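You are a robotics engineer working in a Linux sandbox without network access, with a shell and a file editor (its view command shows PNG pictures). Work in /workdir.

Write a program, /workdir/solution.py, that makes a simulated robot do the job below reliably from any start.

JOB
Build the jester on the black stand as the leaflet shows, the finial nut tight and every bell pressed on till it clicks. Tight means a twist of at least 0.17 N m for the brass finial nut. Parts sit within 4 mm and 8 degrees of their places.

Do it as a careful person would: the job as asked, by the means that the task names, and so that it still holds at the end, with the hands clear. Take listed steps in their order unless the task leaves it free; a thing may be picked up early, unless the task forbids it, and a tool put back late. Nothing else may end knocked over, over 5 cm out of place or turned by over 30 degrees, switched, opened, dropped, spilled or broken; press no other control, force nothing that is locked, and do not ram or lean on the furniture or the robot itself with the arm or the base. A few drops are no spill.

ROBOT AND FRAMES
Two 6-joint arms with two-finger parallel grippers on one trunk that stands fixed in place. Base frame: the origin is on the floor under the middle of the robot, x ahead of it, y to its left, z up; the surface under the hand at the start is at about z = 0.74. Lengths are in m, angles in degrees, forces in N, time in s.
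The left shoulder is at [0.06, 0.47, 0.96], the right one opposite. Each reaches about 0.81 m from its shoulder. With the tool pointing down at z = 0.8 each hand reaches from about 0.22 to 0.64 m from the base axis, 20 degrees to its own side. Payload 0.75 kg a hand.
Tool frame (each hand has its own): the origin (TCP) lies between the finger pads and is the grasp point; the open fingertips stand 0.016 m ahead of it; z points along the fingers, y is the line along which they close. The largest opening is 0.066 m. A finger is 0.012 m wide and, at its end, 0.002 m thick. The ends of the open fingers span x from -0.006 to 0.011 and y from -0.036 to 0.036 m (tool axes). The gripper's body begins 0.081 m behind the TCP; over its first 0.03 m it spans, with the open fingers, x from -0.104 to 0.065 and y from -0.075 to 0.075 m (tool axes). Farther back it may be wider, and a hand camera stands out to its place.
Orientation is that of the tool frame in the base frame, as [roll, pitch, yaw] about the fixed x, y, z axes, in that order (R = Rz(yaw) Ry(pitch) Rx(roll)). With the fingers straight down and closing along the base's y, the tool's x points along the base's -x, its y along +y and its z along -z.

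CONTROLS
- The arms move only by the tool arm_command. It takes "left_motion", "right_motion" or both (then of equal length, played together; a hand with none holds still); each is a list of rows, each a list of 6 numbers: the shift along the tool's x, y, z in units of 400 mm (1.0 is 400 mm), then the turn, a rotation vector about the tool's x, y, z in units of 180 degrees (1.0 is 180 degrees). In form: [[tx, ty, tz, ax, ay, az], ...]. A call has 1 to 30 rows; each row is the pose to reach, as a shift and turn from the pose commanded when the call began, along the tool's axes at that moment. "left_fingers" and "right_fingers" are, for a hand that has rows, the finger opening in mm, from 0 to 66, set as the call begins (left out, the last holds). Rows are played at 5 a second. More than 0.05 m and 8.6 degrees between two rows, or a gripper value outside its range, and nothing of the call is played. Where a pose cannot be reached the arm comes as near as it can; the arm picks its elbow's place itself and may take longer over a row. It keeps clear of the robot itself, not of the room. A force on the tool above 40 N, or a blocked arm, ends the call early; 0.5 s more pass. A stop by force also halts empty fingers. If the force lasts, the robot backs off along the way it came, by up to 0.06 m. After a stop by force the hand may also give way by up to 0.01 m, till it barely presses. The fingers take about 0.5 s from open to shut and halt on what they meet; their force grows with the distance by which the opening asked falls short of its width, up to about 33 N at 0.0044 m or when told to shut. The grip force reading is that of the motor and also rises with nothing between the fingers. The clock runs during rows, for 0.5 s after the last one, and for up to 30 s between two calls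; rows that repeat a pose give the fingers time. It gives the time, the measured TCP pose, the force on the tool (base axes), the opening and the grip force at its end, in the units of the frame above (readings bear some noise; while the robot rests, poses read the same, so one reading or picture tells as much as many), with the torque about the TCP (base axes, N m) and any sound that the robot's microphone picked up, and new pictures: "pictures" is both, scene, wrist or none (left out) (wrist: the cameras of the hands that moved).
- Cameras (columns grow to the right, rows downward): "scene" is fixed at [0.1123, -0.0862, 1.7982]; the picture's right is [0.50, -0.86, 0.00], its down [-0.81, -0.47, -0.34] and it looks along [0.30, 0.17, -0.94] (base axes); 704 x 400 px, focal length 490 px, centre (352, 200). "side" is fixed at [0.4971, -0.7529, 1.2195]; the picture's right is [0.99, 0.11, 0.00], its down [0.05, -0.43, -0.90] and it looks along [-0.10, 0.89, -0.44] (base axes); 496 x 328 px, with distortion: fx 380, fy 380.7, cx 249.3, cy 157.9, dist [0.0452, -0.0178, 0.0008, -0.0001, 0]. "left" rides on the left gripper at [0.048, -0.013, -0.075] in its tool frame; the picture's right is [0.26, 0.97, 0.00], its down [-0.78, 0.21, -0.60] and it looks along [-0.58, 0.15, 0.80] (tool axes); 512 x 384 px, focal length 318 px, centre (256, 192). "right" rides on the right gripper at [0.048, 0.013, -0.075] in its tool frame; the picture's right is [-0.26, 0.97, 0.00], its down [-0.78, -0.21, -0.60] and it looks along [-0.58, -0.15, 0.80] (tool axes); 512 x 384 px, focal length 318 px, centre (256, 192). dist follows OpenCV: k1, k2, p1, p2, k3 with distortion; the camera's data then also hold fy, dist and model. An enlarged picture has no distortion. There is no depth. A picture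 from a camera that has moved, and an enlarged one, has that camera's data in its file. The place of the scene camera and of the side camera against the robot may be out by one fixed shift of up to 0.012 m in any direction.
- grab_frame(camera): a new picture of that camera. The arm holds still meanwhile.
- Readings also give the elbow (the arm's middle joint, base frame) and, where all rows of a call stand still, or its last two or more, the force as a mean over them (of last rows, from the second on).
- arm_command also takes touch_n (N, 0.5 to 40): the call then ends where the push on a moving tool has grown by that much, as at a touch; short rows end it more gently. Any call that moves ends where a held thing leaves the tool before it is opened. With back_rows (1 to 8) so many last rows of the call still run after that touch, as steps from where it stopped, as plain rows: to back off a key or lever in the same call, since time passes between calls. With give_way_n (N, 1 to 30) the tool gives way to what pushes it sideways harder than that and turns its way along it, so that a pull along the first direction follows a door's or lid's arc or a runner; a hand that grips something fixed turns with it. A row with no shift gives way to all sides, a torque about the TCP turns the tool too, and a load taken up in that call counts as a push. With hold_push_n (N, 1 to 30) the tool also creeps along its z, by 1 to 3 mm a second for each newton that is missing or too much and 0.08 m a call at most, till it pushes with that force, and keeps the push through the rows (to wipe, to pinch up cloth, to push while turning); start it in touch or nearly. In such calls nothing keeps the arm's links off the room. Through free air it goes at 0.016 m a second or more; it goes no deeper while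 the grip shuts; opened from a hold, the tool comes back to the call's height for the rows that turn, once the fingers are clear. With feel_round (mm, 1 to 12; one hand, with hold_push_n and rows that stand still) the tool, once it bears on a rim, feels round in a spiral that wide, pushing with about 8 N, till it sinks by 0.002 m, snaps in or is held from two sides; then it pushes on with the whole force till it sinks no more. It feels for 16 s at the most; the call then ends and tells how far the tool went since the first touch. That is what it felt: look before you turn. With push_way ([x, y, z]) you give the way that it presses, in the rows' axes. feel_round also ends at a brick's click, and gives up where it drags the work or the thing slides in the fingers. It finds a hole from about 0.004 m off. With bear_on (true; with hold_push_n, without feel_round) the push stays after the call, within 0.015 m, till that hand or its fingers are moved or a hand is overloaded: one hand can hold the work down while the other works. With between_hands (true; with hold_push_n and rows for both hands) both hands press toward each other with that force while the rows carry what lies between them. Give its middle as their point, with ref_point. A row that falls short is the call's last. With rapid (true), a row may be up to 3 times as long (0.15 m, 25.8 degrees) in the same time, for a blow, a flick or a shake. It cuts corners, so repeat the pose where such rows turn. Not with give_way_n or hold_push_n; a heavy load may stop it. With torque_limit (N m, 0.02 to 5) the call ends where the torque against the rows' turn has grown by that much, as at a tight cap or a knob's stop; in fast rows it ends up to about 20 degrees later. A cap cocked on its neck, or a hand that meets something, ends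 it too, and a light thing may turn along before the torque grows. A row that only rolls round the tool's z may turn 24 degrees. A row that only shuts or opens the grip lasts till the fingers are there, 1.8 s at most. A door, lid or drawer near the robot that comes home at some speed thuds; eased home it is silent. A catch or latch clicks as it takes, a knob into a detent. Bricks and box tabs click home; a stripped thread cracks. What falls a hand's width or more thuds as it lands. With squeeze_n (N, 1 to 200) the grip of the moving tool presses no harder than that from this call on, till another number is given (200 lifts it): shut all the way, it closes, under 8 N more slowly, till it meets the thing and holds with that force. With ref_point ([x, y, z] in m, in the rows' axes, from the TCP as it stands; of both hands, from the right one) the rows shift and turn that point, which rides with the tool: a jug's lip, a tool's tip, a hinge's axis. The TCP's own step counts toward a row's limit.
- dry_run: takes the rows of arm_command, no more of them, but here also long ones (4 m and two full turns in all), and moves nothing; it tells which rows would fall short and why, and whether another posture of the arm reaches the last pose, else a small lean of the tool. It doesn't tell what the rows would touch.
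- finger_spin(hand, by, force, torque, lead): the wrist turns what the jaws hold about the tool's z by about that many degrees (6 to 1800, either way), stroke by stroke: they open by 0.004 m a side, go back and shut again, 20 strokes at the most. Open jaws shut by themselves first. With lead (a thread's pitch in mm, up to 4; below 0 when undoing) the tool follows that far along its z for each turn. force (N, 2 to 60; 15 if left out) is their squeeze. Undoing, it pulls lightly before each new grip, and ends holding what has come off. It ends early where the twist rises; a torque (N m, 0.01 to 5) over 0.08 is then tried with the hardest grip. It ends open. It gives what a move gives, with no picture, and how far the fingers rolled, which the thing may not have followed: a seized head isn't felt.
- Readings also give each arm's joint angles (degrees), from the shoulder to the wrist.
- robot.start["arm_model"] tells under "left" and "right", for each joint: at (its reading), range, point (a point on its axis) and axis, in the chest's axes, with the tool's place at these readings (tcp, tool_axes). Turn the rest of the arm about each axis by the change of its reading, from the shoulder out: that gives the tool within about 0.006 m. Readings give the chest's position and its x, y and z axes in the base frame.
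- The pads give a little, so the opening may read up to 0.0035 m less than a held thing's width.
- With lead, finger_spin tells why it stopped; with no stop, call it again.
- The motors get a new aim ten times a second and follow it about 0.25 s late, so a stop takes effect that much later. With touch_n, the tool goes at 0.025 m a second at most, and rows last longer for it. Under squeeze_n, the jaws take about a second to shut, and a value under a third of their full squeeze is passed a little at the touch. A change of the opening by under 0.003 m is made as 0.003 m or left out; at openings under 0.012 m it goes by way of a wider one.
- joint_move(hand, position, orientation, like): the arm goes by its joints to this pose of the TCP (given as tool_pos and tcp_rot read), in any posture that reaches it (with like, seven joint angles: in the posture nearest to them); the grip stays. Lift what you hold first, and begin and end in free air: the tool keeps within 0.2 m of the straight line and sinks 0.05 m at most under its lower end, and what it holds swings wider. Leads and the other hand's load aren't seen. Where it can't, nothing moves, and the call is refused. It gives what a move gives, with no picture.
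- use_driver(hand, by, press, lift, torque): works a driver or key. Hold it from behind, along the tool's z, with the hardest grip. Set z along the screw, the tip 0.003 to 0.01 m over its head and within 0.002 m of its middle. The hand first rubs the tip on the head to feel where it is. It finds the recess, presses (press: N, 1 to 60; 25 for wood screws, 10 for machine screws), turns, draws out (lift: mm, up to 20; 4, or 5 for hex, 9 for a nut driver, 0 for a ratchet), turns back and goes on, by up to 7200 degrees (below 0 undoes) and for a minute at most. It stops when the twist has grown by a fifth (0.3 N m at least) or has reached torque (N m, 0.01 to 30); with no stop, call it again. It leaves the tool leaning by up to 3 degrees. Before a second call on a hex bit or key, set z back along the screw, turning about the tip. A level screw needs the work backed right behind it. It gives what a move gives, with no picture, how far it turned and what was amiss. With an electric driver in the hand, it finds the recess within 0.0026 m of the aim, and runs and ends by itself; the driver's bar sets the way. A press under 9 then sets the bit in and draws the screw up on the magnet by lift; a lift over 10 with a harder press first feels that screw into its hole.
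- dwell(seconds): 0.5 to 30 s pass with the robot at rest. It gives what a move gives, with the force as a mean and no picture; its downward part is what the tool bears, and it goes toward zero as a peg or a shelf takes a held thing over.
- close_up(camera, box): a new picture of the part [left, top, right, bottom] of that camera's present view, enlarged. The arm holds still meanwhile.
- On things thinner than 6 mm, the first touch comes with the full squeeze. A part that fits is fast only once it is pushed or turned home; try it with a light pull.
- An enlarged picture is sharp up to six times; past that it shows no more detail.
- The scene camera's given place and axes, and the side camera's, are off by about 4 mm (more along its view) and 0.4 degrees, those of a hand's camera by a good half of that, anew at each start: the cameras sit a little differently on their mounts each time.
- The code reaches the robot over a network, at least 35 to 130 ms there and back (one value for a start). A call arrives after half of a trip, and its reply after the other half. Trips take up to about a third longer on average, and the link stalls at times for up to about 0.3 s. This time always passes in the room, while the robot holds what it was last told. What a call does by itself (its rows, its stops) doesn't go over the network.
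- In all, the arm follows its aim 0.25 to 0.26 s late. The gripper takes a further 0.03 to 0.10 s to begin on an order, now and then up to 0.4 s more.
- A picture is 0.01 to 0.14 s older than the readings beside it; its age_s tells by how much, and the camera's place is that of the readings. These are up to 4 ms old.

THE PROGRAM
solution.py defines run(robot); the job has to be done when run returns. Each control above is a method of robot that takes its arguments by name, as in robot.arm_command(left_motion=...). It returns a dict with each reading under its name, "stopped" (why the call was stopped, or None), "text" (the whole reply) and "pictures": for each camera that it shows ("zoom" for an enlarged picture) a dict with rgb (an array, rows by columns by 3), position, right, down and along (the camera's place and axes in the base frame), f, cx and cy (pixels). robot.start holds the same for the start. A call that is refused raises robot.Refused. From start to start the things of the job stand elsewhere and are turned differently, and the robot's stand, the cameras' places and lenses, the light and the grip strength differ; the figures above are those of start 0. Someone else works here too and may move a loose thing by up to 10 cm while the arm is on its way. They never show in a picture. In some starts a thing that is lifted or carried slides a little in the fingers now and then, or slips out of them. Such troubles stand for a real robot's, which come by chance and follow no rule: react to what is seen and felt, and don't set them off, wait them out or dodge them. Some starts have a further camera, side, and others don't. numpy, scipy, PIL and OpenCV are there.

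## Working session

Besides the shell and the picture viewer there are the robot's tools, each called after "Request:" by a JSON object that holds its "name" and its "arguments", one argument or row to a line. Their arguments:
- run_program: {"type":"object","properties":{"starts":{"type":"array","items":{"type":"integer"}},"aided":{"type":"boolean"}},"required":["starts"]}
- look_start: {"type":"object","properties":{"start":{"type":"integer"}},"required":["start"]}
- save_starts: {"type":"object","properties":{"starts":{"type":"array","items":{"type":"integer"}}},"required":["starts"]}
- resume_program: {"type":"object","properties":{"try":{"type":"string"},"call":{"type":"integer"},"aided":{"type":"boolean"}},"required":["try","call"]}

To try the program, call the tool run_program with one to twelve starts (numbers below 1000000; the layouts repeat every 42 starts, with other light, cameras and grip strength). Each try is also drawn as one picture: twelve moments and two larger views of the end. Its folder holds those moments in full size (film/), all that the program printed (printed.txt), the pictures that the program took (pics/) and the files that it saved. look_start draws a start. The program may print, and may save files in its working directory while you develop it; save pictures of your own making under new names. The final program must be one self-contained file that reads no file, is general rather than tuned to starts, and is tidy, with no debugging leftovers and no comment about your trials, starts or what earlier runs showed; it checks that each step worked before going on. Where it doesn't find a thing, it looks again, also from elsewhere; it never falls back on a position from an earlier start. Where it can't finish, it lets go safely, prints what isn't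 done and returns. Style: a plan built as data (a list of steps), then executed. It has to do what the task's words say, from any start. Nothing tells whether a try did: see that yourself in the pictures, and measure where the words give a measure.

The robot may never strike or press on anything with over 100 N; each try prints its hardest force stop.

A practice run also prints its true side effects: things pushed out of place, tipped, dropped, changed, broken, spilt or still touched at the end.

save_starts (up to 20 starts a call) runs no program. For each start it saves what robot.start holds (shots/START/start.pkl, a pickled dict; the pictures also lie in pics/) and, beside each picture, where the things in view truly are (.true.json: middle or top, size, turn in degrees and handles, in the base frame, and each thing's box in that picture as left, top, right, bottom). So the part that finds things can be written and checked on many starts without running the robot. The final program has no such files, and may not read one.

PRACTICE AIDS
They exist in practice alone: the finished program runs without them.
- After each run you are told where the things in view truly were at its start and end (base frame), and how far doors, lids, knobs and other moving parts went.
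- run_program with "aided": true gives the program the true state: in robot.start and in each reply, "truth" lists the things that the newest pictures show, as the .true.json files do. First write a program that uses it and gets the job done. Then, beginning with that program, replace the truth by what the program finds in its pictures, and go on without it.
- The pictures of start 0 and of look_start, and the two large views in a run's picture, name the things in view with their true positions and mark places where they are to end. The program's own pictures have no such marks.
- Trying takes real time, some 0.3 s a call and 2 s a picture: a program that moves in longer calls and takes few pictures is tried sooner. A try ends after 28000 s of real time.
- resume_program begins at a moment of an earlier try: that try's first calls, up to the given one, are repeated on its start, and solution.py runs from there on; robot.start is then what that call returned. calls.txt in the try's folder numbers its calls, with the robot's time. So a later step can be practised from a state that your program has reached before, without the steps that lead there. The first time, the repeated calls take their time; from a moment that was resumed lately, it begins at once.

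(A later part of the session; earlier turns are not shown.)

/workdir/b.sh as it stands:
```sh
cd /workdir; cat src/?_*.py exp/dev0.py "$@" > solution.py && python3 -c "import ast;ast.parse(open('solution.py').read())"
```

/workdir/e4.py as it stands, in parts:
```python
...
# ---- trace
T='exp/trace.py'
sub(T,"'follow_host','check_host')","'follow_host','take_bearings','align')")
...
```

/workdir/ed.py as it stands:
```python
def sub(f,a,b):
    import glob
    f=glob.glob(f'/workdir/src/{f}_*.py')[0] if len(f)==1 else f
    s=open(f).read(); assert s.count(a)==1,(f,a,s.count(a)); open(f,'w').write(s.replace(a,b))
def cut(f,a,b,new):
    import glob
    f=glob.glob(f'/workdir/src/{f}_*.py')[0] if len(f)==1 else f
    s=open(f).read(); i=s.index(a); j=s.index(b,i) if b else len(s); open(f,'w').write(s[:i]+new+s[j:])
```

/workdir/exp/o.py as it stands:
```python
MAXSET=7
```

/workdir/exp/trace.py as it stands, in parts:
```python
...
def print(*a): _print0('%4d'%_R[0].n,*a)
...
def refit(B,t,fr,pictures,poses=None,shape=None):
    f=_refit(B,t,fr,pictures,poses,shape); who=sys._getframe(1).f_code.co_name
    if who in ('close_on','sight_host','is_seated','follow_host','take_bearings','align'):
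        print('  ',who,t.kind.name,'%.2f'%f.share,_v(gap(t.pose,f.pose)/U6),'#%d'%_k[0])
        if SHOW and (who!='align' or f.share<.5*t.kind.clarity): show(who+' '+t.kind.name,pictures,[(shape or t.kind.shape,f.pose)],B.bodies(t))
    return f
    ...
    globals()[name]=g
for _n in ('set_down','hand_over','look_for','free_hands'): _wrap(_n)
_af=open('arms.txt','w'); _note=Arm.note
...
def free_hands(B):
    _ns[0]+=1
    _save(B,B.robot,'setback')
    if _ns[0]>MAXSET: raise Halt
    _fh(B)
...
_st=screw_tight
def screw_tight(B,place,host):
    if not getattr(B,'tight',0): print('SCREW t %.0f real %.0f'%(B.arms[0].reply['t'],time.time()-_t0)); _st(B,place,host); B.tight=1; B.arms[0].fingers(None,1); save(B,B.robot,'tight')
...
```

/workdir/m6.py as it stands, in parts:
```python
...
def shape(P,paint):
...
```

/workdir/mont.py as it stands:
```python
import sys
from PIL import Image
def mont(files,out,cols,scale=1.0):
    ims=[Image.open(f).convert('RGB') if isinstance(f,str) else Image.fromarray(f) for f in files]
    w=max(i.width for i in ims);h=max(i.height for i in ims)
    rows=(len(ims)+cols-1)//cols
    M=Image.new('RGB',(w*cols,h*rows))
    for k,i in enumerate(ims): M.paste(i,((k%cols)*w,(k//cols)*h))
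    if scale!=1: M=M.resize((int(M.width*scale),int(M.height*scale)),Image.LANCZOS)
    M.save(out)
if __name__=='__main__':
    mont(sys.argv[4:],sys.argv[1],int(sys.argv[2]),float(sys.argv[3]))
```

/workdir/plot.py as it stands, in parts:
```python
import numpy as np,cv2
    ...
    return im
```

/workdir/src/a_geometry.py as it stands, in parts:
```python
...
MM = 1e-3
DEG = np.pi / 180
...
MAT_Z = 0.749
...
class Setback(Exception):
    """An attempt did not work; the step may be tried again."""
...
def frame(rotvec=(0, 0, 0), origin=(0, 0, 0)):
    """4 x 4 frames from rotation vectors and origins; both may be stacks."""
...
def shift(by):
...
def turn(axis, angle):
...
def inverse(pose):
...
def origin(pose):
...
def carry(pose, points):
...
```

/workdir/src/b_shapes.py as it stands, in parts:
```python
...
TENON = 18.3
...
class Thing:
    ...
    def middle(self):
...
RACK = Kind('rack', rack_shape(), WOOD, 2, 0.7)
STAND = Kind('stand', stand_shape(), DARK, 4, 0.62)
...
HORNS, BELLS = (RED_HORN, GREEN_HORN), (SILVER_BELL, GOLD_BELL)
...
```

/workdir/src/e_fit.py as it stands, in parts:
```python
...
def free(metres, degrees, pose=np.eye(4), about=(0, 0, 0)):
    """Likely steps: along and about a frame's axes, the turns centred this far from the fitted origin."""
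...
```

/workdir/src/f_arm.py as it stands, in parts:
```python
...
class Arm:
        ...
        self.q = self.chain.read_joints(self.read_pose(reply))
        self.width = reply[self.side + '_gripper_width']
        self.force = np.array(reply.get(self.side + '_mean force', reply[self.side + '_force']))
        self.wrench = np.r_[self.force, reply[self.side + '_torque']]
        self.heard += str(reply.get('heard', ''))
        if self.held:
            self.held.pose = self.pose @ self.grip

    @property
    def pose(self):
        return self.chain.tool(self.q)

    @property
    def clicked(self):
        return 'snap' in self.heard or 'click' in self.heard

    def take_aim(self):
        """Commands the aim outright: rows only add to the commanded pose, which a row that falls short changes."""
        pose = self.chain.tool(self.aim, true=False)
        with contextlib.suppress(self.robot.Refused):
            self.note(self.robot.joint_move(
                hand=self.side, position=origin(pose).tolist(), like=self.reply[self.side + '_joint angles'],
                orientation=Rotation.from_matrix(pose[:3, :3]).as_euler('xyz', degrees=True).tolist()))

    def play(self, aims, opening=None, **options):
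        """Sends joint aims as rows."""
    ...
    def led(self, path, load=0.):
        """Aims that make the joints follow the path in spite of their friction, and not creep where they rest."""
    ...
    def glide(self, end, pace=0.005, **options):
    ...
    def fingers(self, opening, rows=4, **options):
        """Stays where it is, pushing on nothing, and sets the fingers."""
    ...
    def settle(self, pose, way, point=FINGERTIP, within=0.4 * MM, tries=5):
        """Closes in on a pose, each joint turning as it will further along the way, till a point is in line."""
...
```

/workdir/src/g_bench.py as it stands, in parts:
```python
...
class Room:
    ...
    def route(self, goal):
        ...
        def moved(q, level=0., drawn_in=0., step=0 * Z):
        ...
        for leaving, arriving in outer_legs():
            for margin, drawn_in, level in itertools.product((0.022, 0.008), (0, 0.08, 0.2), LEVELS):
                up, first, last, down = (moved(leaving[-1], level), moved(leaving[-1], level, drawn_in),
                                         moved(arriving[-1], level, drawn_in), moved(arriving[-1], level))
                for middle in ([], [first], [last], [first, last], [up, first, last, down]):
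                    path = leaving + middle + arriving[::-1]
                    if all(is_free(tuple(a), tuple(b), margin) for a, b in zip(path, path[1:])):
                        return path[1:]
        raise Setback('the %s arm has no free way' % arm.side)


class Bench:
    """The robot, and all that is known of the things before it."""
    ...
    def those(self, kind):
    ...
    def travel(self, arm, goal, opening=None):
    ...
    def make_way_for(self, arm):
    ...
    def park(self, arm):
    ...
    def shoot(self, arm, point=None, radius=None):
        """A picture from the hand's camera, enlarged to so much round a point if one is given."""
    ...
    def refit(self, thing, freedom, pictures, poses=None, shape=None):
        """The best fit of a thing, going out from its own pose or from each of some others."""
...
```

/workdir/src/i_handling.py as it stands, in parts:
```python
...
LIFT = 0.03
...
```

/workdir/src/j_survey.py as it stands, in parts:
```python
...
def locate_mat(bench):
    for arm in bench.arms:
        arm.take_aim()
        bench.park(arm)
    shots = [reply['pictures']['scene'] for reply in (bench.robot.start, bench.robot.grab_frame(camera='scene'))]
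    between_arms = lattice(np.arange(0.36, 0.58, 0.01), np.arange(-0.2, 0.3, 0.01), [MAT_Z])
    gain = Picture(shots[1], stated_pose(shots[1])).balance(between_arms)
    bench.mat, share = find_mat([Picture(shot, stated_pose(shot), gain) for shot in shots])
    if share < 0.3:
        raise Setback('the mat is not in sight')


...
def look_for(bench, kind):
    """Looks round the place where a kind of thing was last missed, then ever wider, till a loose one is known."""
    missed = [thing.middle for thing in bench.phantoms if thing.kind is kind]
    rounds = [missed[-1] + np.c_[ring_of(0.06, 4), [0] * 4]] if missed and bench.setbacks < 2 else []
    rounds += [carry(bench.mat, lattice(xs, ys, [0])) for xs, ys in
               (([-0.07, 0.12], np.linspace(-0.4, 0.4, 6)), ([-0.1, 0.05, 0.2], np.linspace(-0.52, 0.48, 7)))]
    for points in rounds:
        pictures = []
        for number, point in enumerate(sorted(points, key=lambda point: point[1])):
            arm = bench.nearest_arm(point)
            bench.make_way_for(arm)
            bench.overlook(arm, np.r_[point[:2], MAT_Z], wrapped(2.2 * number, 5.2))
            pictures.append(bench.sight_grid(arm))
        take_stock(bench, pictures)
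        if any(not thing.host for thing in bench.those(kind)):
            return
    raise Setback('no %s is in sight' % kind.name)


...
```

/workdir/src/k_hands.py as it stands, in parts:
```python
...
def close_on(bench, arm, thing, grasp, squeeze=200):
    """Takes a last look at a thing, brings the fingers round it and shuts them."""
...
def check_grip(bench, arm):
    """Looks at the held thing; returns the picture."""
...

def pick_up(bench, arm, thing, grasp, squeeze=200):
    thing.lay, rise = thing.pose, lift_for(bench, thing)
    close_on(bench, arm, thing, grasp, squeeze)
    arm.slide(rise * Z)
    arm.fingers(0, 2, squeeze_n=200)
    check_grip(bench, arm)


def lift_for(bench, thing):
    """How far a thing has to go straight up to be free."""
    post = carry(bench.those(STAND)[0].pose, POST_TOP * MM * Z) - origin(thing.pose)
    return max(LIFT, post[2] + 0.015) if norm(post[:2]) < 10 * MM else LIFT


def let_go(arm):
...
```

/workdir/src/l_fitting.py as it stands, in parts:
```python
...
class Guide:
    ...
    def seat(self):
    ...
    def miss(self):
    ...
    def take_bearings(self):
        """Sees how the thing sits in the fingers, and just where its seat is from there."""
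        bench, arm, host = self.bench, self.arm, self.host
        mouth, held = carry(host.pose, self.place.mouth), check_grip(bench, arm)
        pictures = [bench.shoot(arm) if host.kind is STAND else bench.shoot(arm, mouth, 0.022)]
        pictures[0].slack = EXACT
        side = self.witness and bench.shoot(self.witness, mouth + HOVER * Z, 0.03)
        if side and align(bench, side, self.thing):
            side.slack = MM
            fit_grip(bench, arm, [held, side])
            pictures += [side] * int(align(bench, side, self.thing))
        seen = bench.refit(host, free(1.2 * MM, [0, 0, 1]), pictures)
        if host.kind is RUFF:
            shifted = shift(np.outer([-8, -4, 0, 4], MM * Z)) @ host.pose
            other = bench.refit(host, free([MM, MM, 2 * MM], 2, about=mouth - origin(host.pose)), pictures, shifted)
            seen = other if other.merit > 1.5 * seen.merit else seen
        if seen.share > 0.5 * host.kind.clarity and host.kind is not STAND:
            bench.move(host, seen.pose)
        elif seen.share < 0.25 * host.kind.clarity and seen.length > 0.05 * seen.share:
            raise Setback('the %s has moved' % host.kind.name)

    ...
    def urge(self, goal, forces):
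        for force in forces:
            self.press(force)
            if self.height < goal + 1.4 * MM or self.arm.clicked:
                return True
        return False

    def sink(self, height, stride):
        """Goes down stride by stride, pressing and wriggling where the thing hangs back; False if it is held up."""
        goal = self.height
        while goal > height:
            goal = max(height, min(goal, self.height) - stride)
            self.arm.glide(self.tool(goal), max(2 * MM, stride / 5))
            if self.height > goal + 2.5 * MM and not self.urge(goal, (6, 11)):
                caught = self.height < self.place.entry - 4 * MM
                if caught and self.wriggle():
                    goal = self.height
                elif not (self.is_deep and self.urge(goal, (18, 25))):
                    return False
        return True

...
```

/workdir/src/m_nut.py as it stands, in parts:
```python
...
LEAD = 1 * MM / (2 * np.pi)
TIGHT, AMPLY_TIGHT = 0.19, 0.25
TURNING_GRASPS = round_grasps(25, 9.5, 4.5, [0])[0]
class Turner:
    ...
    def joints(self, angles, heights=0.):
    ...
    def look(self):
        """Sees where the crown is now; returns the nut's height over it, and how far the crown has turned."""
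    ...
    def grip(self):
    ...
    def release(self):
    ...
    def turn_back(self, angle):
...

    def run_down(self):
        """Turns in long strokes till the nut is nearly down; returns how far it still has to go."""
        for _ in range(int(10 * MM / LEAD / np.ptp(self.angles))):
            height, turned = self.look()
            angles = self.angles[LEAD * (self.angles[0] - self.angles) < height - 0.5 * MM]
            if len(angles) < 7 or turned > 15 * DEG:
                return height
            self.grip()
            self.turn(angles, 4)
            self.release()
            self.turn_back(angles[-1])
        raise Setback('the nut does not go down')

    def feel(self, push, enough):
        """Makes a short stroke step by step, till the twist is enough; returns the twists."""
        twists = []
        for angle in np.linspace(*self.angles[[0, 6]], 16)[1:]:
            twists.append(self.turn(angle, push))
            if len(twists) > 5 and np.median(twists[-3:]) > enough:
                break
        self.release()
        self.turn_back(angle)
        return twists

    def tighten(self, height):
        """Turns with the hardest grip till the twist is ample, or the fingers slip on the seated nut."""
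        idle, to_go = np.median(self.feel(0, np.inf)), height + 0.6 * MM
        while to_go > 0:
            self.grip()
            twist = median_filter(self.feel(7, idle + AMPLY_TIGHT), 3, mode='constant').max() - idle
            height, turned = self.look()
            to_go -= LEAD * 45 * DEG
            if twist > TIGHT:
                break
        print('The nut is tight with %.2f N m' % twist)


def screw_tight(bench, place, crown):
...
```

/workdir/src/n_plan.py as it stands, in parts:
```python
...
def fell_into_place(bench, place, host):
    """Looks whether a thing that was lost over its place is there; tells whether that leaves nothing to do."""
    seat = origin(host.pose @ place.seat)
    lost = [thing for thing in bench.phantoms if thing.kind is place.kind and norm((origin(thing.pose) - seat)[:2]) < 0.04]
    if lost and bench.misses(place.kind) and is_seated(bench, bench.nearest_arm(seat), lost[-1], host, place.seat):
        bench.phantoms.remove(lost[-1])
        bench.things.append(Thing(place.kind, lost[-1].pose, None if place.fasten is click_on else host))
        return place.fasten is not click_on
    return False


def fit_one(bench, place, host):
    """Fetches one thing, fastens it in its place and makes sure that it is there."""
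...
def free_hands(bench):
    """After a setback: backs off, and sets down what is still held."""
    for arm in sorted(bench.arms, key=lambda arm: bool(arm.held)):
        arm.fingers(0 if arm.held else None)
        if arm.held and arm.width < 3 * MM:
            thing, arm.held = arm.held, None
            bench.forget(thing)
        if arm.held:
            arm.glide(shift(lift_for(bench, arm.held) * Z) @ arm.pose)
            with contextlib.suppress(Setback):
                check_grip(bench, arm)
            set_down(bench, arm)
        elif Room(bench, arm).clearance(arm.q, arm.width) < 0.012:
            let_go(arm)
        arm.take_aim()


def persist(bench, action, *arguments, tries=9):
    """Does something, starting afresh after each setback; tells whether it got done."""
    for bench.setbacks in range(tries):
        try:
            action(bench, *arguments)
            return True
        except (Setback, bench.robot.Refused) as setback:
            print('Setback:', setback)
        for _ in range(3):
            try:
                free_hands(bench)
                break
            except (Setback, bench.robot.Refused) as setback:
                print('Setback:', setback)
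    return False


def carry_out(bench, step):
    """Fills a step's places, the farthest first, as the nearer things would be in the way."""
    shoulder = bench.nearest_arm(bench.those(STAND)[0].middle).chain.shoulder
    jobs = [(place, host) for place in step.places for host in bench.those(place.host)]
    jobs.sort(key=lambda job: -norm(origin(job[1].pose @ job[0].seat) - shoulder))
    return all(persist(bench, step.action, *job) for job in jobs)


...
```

```bash
cd /workdir && cat ed.py && grep -n "class Setback" -A3 src/*.py && cat > /tmp/e1.py <<'EOF'
import sys; sys.path.insert(0,'/workdir')
from ed import *
cut('k','def pick_up(','def lift_for(','''def draw_out(bench, arm, rack):
    """Rocks a horn out of the loose rack stroke by stroke, each time going back as far as the rack has come along."""
    horn, start, foot, lay = arm.held, arm.pose, origin(arm.held.pose), rack.pose
    rocks = np.concatenate([np.outer([0.5, 1, 0.5, 0, -0.5, -1, -0.5, 0], axis) for axis in (X, Y, 1.5 * Z)]) * DEG
    pose, drawn = lay, 0.
    for stroke in range(10):
        heights = np.linspace(drawn, drawn + 6 * MM, len(rocks))
        tools = frame(rocks * min(1.5 + 0.5 * stroke, 4), foot + np.outer(heights, Z)) @ shift(-foot) @ start
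        arm.play(arm.led(arm.chain.joints(np.r_[tools, [tools[-1]] * 3])))
        check_grip(bench, arm)
        pictures = [bench.shoot(arm)]
        seen = bench.refit(rack, free(2.5 * MM, 1.5, about=foot - origin(lay)), pictures, [lay, pose])
        pose = seen.pose if seen.share > 0.4 * RACK.clarity else lay
        drawn = horn.pose[2, 3] - max(foot[2], carry(pose @ inverse(lay), foot)[2])
        if drawn > (TENON + 2) * MM:
            rack.pose = bench.refit(rack, free([3 * MM, 3 * MM, 0], [0, 0, 2]), pictures).pose
            return
    arm.glide(start, 2 * MM)
    let_go(arm)
    raise Setback('the %s sticks in the rack' % horn.kind.name)


def lift_off(bench, arm):
    """Takes the held thing straight up till it is free."""
    thing, end = arm.held, shift(lift_for(bench, arm.held) * Z) @ arm.pose
    for rack in bench.those(RACK) * (thing.kind in HORNS):
        if (abs(carry(inverse(rack.pose) @ thing.pose, -TENON * MM * Z)) < [0.015, 0.1, 0.02]).all():
            draw_out(bench, arm, rack)
    arm.glide(end)


def pick_up(bench, arm, thing, grasp, squeeze=200):
    thing.lay = thing.pose
    close_on(bench, arm, thing, grasp, squeeze)
    lift_off(bench, arm)
    arm.fingers(0, 2, squeeze_n=200)
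    check_grip(bench, arm)


''')
sub('k','''            bench.make_way_for(arm)
            bench.travel(arm, arm.chain.joints(shift(LIFT * Z) @ tool))
            arm.settle(shift(8 * MM * Z) @ tool, -Z, within=1.5 * MM)
            arm.glide(shift(-1.5 * MM * Z) @ tool, 2 * MM)
            return let_go(arm)
''','''            with contextlib.suppress(NoWay):
                bench.make_way_for(arm)
                bench.travel(arm, arm.chain.joints(shift(LIFT * Z) @ tool))
                arm.settle(shift(8 * MM * Z) @ tool, -Z, within=1.5 * MM)
                arm.glide(shift(-1.5 * MM * Z) @ tool, 2 * MM)
                return let_go(arm)
''')
sub('g',"raise Setback('the %s arm has no free way'","raise NoWay('the %s arm has no free way'")
sub('l','''    @property
    def is_deep(self):
        """Whether the thing is so far on that it may be let go."""
        return self.arm.clicked or self.height < min(self.place.entry - 8 * MM, 0.03)
''','''    @property
    def is_astray(self):
        """Whether the thing has slid off beside a small seat."""
        return self.host.kind is not STAND and norm(self.miss[:2]) > 5 * MM

    @property
    def is_deep(self):
        """Whether the thing is so far on that it may be let go."""
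        return self.arm.clicked or self.height < min(self.place.entry - 8 * MM, 0.03) and not self.is_astray
''')
sub('l','''            if self.height < goal + 1.4 * MM or self.arm.clicked:
''','''            if self.height < goal + 1.4 * MM or self.arm.clicked or self.is_astray:
''')
sub('l','''        while goal > height:
''','''        while goal > height and not self.is_astray:
''')
sub('l','''                    return False
        return True

    def lift(self):''','''                    return False
        return not self.is_astray

    def lift(self):''')
sub('l',"seen = bench.refit(host, free(1.2 * MM, [0, 0, 1]), pictures)","seen = bench.refit(host, free([1.2 * MM, 1.2 * MM, 0.9 * MM], [0, 0, 1]), pictures)")
sub('m','TIGHT, AMPLY_TIGHT = 0.19, 0.25','TIGHT, AMPLY_TIGHT = 0.18, 0.25')
cut('m','    def run_down(','    def feel(','''    def run_down(self):
        """Turns in long strokes till the nut is nearly down; returns how far it still has to go."""
        to_go = np.inf
        while True:
            height, turned = self.look()
            to_go = min(to_go, height)
            angles = self.angles[LEAD * (self.angles[0] - self.angles) < to_go - 0.5 * MM]
            if len(angles) < 7 or turned > 15 * DEG:
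                break
            self.grip()
            self.turn(angles, 4)
            self.release()
            self.turn_back(angles[-1])
            to_go -= 0.6 * LEAD * np.ptp(angles)
        if height > 2 * MM:
            raise Setback('the nut does not go down')
        return height

''')
cut('m','    def tighten(','def screw_tight(','''    def tighten(self, height):
        """Turns with the hardest grip till the twist is ample, or the fingers have slipped twice on the tight nut."""
        idle, twists = np.median(self.feel(0, np.inf)), [0]
        for _ in range(int((height + MM) / LEAD / np.ptp(self.angles[:7]))):
            self.grip()
            twists.append(median_filter(self.feel(7, idle + AMPLY_TIGHT), 3, mode='constant').max() - idle)
            self.look()
            if twists[-1] > AMPLY_TIGHT or min(twists[-2:]) > TIGHT:
                return print('The nut is tight with %.2f N m' % max(twists))
        raise Setback('the nut does not get tight')


''')
sub('n','''            arm.glide(shift(lift_for(bench, arm.held) * Z) @ arm.pose)
''','''            lift_off(bench, arm)
''')
cut('n','def persist(','def carry_out(','''def stand_back(bench):
    free_hands(bench)
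    for arm in bench.arms:
        bench.park(arm)


def persist(bench, action, *arguments, tries=12):
    """Does something, starting afresh with free hands after each setback; tells whether it got done."""
    for bench.setbacks in range(tries):
        try:
            if bench.setbacks:
                free_hands(bench)
            action(bench, *arguments)
            return True
        except (Setback, bench.robot.Refused) as setback:
            print('Setback:', setback)
    return False


''')
sub('n','''    for arm in bench.arms:
        persist(bench, Bench.park, arm, tries=2)
''','''    persist(bench, stand_back, tries=3)
''')
EOF
python3 /tmp/e1.py
```

```text
def sub(f,a,b):
    import glob
    f=glob.glob(f'/workdir/src/{f}_*.py')[0] if len(f)==1 else f
    s=open(f).read(); assert s.count(a)==1,(f,a,s.count(a)); open(f,'w').write(s.replace(a,b))
def cut(f,a,b,new):
    import glob
    f=glob.glob(f'/workdir/src/{f}_*.py')[0] if len(f)==1 else f
    s=open(f).read(); i=s.index(a); j=s.index(b,i) if b else len(s); open(f,'w').write(s[:i]+new+s[j:])
src/a_geometry.py:24:class Setback(Exception):
src/a_geometry.py-25-    """An attempt did not work; the step may be tried again."""
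src/a_geometry.py-26-
src/a_geometry.py-27-
```

```bash
cd /workdir && python3 - <<'EOF'
from ed import *
sub('a','''    """An attempt did not work; the step may be tried again."""
''','''    """An attempt did not work; the step may be tried again."""


class NoWay(Setback):
    """No free way was found for an arm, so it has not moved."""
''')
sub('k','drawn + 6 * MM','drawn + 8 * MM')
sub('exp/trace.py',"'take_bearings','align'):","'take_bearings','align','draw_out'):")
sub('exp/trace.py',"('set_down','hand_over','look_for','free_hands')","('set_down','hand_over','look_for','free_hands','draw_out')")
sub('exp/trace.py','''    _ns[0]+=1
''','''    if sys._getframe(1).f_code.co_name=='stand_back': return _fh(B)
    _ns[0]+=1
''')
EOF
cat mock.py | head -70; cat mk.sh; cat exp/dev0.py
```

```text
from lib import *
import lib,traceback
G=lib.__dict__
class Mock:
    class Refused(Exception): pass
    def __init__(s,B): s.B=B; s.start=B.robot.start; s.n=0; s.w=.02
    def reply(s):
        s.n+=1; return {'stopped':None}
    def pic(s,camera,key,box=None):
        s.n+=1; a=s.B.arms[camera=='right']; d=dict(s.start['pictures'][camera]); T=a.chain.tool(a.q,true=False)@a.chain.mount
        d.update(right=T[:3,0],down=T[:3,1],along=T[:3,2],position=T[:3,3]); return {'pictures':{key:d}}
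    def grab_frame(s,camera): return s.pic(camera,camera)
    def close_up(s,camera,box): return s.pic(camera,'zoom')
def play(s,aims,opening=None,**o):
    R=s.robot; R.n+=1; aims=s.paced([s.aim]+list(aims),.045,8*DEG); assert np.isfinite(aims).all(); s.aim=aims[-1]; s.q=s.aim-s.lag
    if opening is not None: s.width=min(max(opening,R.w*(opening==0)),.066)
    if s.held: s.held.pose=s.pose@s.grip
    if sys._getframe(2).f_code.co_name=='press_bell' and sys._getframe(2).f_locals['force']>10: s.heard='snap'
Arm.play=play; Arm.take_aim=lambda s:s.robot.reply()
G['fit']=lambda sh,p,*a,**k: Fit(p,np.eye(6),.7,.1)
G['best_fit']=lambda k,ps,*a: Fit(ps[0],np.eye(6),.7,.1)
G['look_alikes']=lambda k,p:[p]
G['locate_on_grid']=lambda *a:None
def wrap(n,f):
    o=G[n]
    def g(*a,**k): f(*a); return o(*a,**k)
    G[n]=g
def co(B,a,t,g,*x): B.robot.w=g.width-.002; T=t.pose@g.frame; print('\n ',a.side[0],t.kind.name,'lean %.0f'%(np.arccos(-T[2,2])/DEG),end='',flush=True)
wrap('close_on',co); wrap('set_down',lambda *a:print(' SET DOWN',end='')); wrap('hand_over',lambda *a:print(" PASS",end=""))
_tb=Guide.take_bearings
def tb(s):
    _tb(s)
    if s.height>.01:
        m=carry(s.host.pose,s.place.mouth); v=m-origin(s.arm.pose@s.arm.chain.lens); print(' put lean %.0f'%(np.arccos(-s.arm.pose[2,2])/DEG),end='')
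        if s.witness: w=m-origin(s.witness.pose@s.witness.chain.lens); print(' witness az %.0f el %.0f d %.2f'%(abs(wrapped(azimuth(v)-azimuth(w)))/DEG,np.arcsin(-unit(w)[2])/DEG,norm(w)),end='')
Guide.take_bearings=tb
_t=Turner.turn
def tt(s,a,p):
    r=_t(s,a,p)
    if np.size(a)>1: s.nut.pose=shift(-LEAD*np.ptp(a)*Z)@s.nut.pose
    return .3*(p>5)
Turner.turn=tt
def lk(s): return s.nut.pose[2,3]-s.crown.pose[2,3]-.022,0
Turner.look=lk
def fs(B,p): G['follow_face'](B,p) if 0 else None
G['follow_stand']=fs; G['survey']=G['measure_stand']=lambda B:None
import q5,q6
for k in ('Holds','Meeting','best_grasp'): setattr(q5,k,G[k])
_sd=G['set_down']
def sd(B,a,*x):
    t=a.held; _sd(B,a,*x); print(' at',(t.middle/MM).round(),q5.opts(B,t,x[0].poses,x[0].rise) if x and t.kind in HORNS else '',end='')
G['set_down']=sd
_ri=Setback.__init__
def si(s,*a):
    _ri(s,*a); print('\n    [',' < '.join(f'{f.name}:{f.lineno}' for f in traceback.extract_stack()[-2:-8:-1] if f.name!='g'),']',end='')
Setback.__init__=si
def go(B):
    R=Mock(B); B.robot=R; B.dice=np.random.default_rng(0); B.setbacks=0
    for a in B.arms: a.robot=R
    G['Bench']=type('B',(),{'__new__':lambda c,r:B,'park':Bench.park}); t0=time.time(); G['run'](R); print('\ncalls',R.n,'%.0fs'%(time.time()-t0)); G['Bench']=Bench
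if __name__=='__main__':
    for f in sys.argv[1:]: print('=====',f); go(ck(f))
for n in "$@"; do timeout 280 python3 mock.py runs/033_start$n/ck_0061.pkl > m$n.txt 2>&1; done
import re,pickle,builtins,time,os,traceback
from PIL import Image
np.set_printoptions(linewidth=200,suppress=True,precision=2)
_lf=open('log.txt','w')
def print(*a): builtins.print(*a,file=_lf,flush=True)
def fmt(T): return np.r_[origin(T)/MM,Rotation.from_matrix(T[:3,:3]).as_euler('xyz',degrees=True)]
U6=np.array([MM]*3+[DEG]*3)
class Spy:
    def __init__(s,r): s.r=r; s.n=0; s.truth=[]; s.start=r.start; s.Refused=r.Refused
    def __getattr__(s,k):
        def f(**a):
            s.n+=1; o=getattr(s.r,k)(**a); s.truth=o.get('truth') or s.truth
            for l in o['text'].split('\n'):
                if re.search('heard|sound|click|thud|crack|stopped|left the|slip',l,re.I): print('   >>',s.n,l[:200])
            return o
        return f
_k=[0]
def show(name,pics,bodies,others=()):
    ims=[]
    for pic in pics:
        im=np.clip(pic.rgb,0,255).astype(np.uint8).copy()
        for i,(sh,po) in enumerate(bodies):
            e=Edges(pic,sh,po,list(others)+[b for j,b in enumerate(bodies) if j!=i],1.2*MM)
            b,m=e.pulls(np.zeros(len(e.uv)),0.25*MM)
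            for (u,v),w in zip(e.uv,b): cv2.circle(im,(int(u*16),int(v*16)),14,(0,255,0) if w>.3 else (255,0,255),-1,cv2.LINE_AA,4)
        cv2.putText(im,f'{_k[0]} {name}',(4,18),0,.6,(255,255,0),2); ims.append(cv2.resize(im,(512,384)))
    Image.fromarray(np.hstack(ims)).save(f'x{_k[0]:03d}_{name.split()[0]}.jpg',quality=90); _k[0]+=1
class _P(pickle.Pickler):
    def persistent_id(s,o):
        if isinstance(o,Spy): return 'robot'
        if isinstance(o,(Kind,Shape,type)):
            for k,v in globals().items():
                if v is o: return k
def save(obj,robot,name):
    with open(f'ck_{robot.n:04d}{"s"*(name=="setback")}.pkl','wb') as f: _P(f).dump((obj,robot.start,robot.n))
    print('CHECKPOINT',robot.n,name)
def restore(robot):
    import glob
    t=robot.start['t']
    for f in sorted(glob.glob('/workdir/runs/*/ck_*.pkl'),key=os.path.getmtime,reverse=True):
        if RESUME in f:
            class U(pickle.Unpickler):
                def persistent_load(s,k): return robot if k=='robot' else globals()[k]
            obj,robot.start,robot.n=U(open(f,'rb')).load(); return obj
```

```bash
cd /workdir && head -12 lib.py; (sh mk.sh 4 & sh mk.sh 7 & wait); cut -c1-150 m4.txt | grep -v "^$" | tail -32; cut -c1-150 m7.txt | grep -v "^$" | tail -14
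```

```text
import glob,pickle,sys,time,os
for _f in sorted(glob.glob('/workdir/src/?_*.py')): exec(compile(open(_f).read(),_f,'exec'))
from mont import mont
from plot import panel
from PIL import Image
np.set_printoptions(linewidth=200,suppress=True,precision=2)
def load(f): return pickle.load(open(f,'rb'))
def readpose(r,h): return frame(Rotation.from_euler('xyz',r[h+'_tcp_rot'],degrees=True).as_rotvec(),r[h+'_tool_pos'])
def overlay(pic,bodies,others=(),scale=1,gain=1.):
    im=np.clip(pic.rgb*gain,0,255).astype(np.uint8).copy()
    if scale!=1: im=cv2.resize(im,None,fx=scale,fy=scale,interpolation=cv2.INTER_CUBIC)
    for i,(sh,po) in enumerate(bodies):
  l silver bell lean 32
    [ line_up:143 < fit_one:81 < persist:138 < <genexpr>:150 < carry_out:150 < run:156 ]Setback: the silver bell cannot be seated as it is held
 SET DOWN at [341.   5. 757.] 
  r silver bell lean 20 SET DOWN at [ 367. -415.  757.] 
  r silver bell lean 44 SET DOWN at [ 367. -415.  757.] 
  r silver bell lean 20 SET DOWN at [ 367. -415.  757.] 
  r silver bell lean 20 SET DOWN at [ 367. -415.  757.] 
    [ fetch:194 < fit_one:79 < persist:138 < <genexpr>:150 < carry_out:150 < run:156 ]Setback: the silver bell does not come to lie handily
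  l silver bell lean 37 SET DOWN at [401.  34. 760.] 
  l silver bell lean 33 SET DOWN at [401.  34. 760.] 
  l silver bell lean 32 SET DOWN at [401.  34. 757.] 
  l silver bell lean 32 SET DOWN at [401.  34. 757.] 
    [ fetch:194 < fit_one:79 < persist:138 < <genexpr>:150 < carry_out:150 < run:156 ]Setback: the silver bell does not come to lie handily
  l silver bell lean 15 SET DOWN at [326.   5. 757.] 
  r silver bell lean 16 SET DOWN at [ 323. -295.  757.] 
  r silver bell lean 27 SET DOWN at [ 369. -250.  760.] 
  r silver bell lean 35 SET DOWN at [ 369. -250.  757.] 
    [ fetch:194 < fit_one:79 < persist:138 < <genexpr>:150 < carry_out:150 < run:156 ]Setback: the silver bell does not come to lie handily
  l silver bell lean 40 SET DOWN at [329. 305. 757.] 
  l silver bell lean 19 SET DOWN at [326.   5. 757.] 
  l silver bell lean 20 SET DOWN at [326.   5. 757.] 
  l silver bell lean 19 SET DOWN at [326.   5. 757.] 
    [ fetch:194 < fit_one:79 < persist:138 < <genexpr>:150 < carry_out:150 < run:156 ]Setback: the silver bell does not come to lie handily
Not done: press the silver bells on the ruff
Not done: put the frill on the post
Not done: put the head on the post
Not done: put the crown on the post
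Not done: set the nut on the thread
Not done: screw the nut tight
Not done: stand the horns in the crown
Not done: press the gold bells on the horns
calls 1044 85s
===== runs/033_start7/ck_0061.pkl
Traceback (most recent call last):
  File "/workdir/mock.py", line 62, in <module>
    for f in sys.argv[1:]: print('=====',f); go(ck(f))
                                                ~~^^^
  File "/workdir/lib.py", line 26, in ck
    obj,robot.start,robot.n=U(open(glob.glob(f)[0],'rb')).load(); return obj
                                   ~~~~~~~~~~~~^^^
IndexError: list index out of range
```

```bash
cd /workdir && ls runs | tr '\n' ' ' | fold -w 200 | tail -8; ls runs/036_start7/ck* | head -3; sed -n '/def bell_shape/,/^def /p' src/b_shapes.py; grep -h "inspect.*bell" runs/03[3-6]*/log.txt | awk '{print $(NF-1)}' | sort -n | uniq -c | awk '$2>12' | tr '\n' ';'
```

```text
002_start4 003_start0 004_start11 004_start3 005_start0 005_start3 006_start3 007_start3 008_start3 009_start3 010_start3 011_start3 012_start3 013_start3 014_start3 015_start3 016_start3 017_start0 0
17_start1 017_start10 017_start12 017_start14 017_start16 017_start17 017_start19 017_start2 017_start4 017_start7 017_start9 018_start1 018_start12 018_start16 018_start19 018_start2 018_start7 018_s
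tart9 019_start1 019_start7 020_start7 021_start7 022_start7 023_start7 024_start7 025_start7 026_start7 027_start7 028_start7 029_start7 030_start7 031_start7 032_start7 033_start0 033_start1 033_sta
rt2 033_start3 033_start4 033_start5 033_start6 033_start8 034_start1 034_start4 034_start5 034_start6 035_start4 035_start5 036_start0 036_start1 036_start10 036_start11 036_start2 036_start3 036_sta
rt4 036_start5 036_start6 036_start7 036_start8 036_start9 runs/036_start7/ck_0061.pkl
runs/036_start7/ck_0061.pkl.t
runs/036_start7/ck_0130.pkl
def bell_shape(radius, middle, paint, slits=()):
    """slits: the headings of the dark slits across its top."""
    def arc(start, end, count, rise=0.):
        return [((radius + rise) * np.cos(a), middle + (radius + rise) * np.sin(a)) for a in np.linspace(start, end, count)]

    body = arc(np.arcsin((4.6 - middle) / radius), -0.06, 5) + [(radius + 0.55, middle)] + arc(0.06, 1.57, 9)
    slit = np.array([[(x, -0.4, z), (x, 0.4, z)] for x, z in arc(34 * DEG, 146 * DEG, 11, 0.15)]) * MM
    return Shape(loft([(0.01, 4), (2.5, 0), (6.25, 0), (6.25, 4)] + body, paint, 24),
                 *[(carry(turn(Z, heading * DEG), slit), DARK) for heading in slits], grain=1.5 * MM, middle=middle * MM * Z)


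def horn_line(u):
      2 57;      1 65;      1 70;      1 72;      2 80;      2 81;      1 84;      2 85;      2 86;      2 88;      1 89;      2 90;     10 91;      1 100;      1 101;      1 130;      1 161;      1 162;
```

```bash
cd /workdir && python3 - <<'EOF'
from ed import *
sub('mock.py',"G['locate_on_grid']=lambda *a:None","G['locate_on_grid']=lambda *a:None\nG['slit_poses']=lambda a,p:[a.pose@a.grip]")
sub('mock.py',"    for a in B.arms: a.robot=R\n","""    for a in B.arms: a.robot=R
    if os.environ.get('TIP'):
        for t in B.things:
            if t.kind in BELLS: t.pose=shift(np.r_[t.middle[:2],MAT_Z+.0095])@turn(Z,B.dice.random()*6.28)@turn(X,float(os.environ['TIP'])*DEG)@shift(-t.kind.shape.middle)
""")
open('mk.sh','w').write('for n in "$@"; do timeout 560 python3 mock.py runs/036_start$n/ck_006?.pkl > m$n.txt 2>&1; done\n')
EOF
(sh mk.sh 4 & TIP=90 sh mk.sh 7 & wait); cut -c1-150 m4.txt | grep -v "^$" | tail -16; cut -c1-150 m7.txt | grep -v "^$" | head -60
```

```text
  l head lean 36 put lean 37Done: put the head on the post
  r crown lean 23 put lean 22Done: put the crown on the post
  l nut lean 30 put lean 30 witness az 88 el 32 d 0.26Done: set the nut on the thread
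The nut is tight with 0.30 N m
Done: screw the nut tight
  r red horn lean 14 put lean 79 witness az 92 el 29 d 0.20
  r green horn lean 17 put lean 18 witness az 88 el 32 d 0.26
  r green horn lean 4 put lean 90 witness az 89 el 32 d 0.20
  r red horn lean 37 SET DOWN at [342.  95. 756.] pick 2.0/3.4 put 2.5/0.9 both inf/inf meet 13.4/5.4 rough 1.6 6s
  l red horn lean 6 PASS
  r red horn lean 35 put lean 13 witness az 86 el 29 d 0.20Done: stand the horns in the crown
  r gold bell lean 11 put lean 15 witness az 102 el 33 d 0.20
  r gold bell lean 8 put lean 7 witness az 90 el 22 d 0.20
  r gold bell lean 2 put lean 0 witness az 89 el 22 d 0.20
  r gold bell lean 3 put lean 0 witness az 94 el 22 d 0.20Done: press the gold bells on the horns
calls 1224 100s
===== runs/036_start7/ck_0061.pkl
  l ruff lean 30 put lean 30Done: put the ruff on the post
  l silver bell lean 38 put lean 52 witness az 87 el 32 d 0.26
  r silver bell lean 45 SET DOWN at [396. -64. 760.] 
  l silver bell lean 22 put lean 22 witness az 80 el 32 d 0.26
  r silver bell lean 47 put lean 45 witness az 101 el 33 d 0.20
  r silver bell lean 10 SET DOWN at [ 321. -109.  757.] 
  l silver bell lean 37 put lean 52 witness az 103 el 37 d 0.20Done: press the silver bells on the ruff
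  l frill lean 23 put lean 23Done: put the frill on the post
  l head lean 5 put lean 7Done: put the head on the post
  l crown lean 7 put lean 8Done: put the crown on the post
  l nut lean 7 put lean 8 witness az 83 el 32 d 0.26Done: set the nut on the thread
The nut is tight with 0.30 N m
Done: screw the nut tight
  r green horn lean 17 SET DOWN at [ 336. -124.  756.] pick 4.9/1.9 put 0.6/1.4 both 8.2/inf meet 4.9/inf rough 1.5 3s
  r green horn lean 6 PASS
  l green horn lean 29 put lean 31 witness az 98 el 33 d 0.20
  l red horn lean 49 put lean 50 witness az 101 el 45 d 0.20
  r red horn lean 35 SET DOWN at [ 336. -124.  758.] pick 1.4/1.0 put 1.0/1.9 both inf/11.3 meet 3.9/5.2 rough 1.4 2s
  r red horn lean 4 PASS
  l red horn lean 38 put lean 24 witness az 77 el 37 d 0.20
  r green horn lean 35 SET DOWN at [ 336. -124.  759.] pick 2.4/1.1 put 1.1/1.6 both 4.0/3.9 meet 4.4/inf rough 1.4 4s
  r green horn lean 21 put lean 75 witness az 94 el 32 d 0.20Done: stand the horns in the crown
  r gold bell lean 37 put lean 53 witness az 89 el 32 d 0.20
  r gold bell lean 47 SET DOWN at [ 321. -109.  759.] 
  l gold bell lean 22 put lean 23 witness az 85 el 24 d 0.20
  r gold bell lean 45 put lean 45 witness az 95 el 32 d 0.20
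  l gold bell lean 52 put lean 37 witness az 97 el 37 d 0.20Done: press the gold bells on the horns
calls 1304 93s
```

```bash
cd /workdir && sh b.sh exp/trace.py exp/o.py
```

```text
(no output)
```

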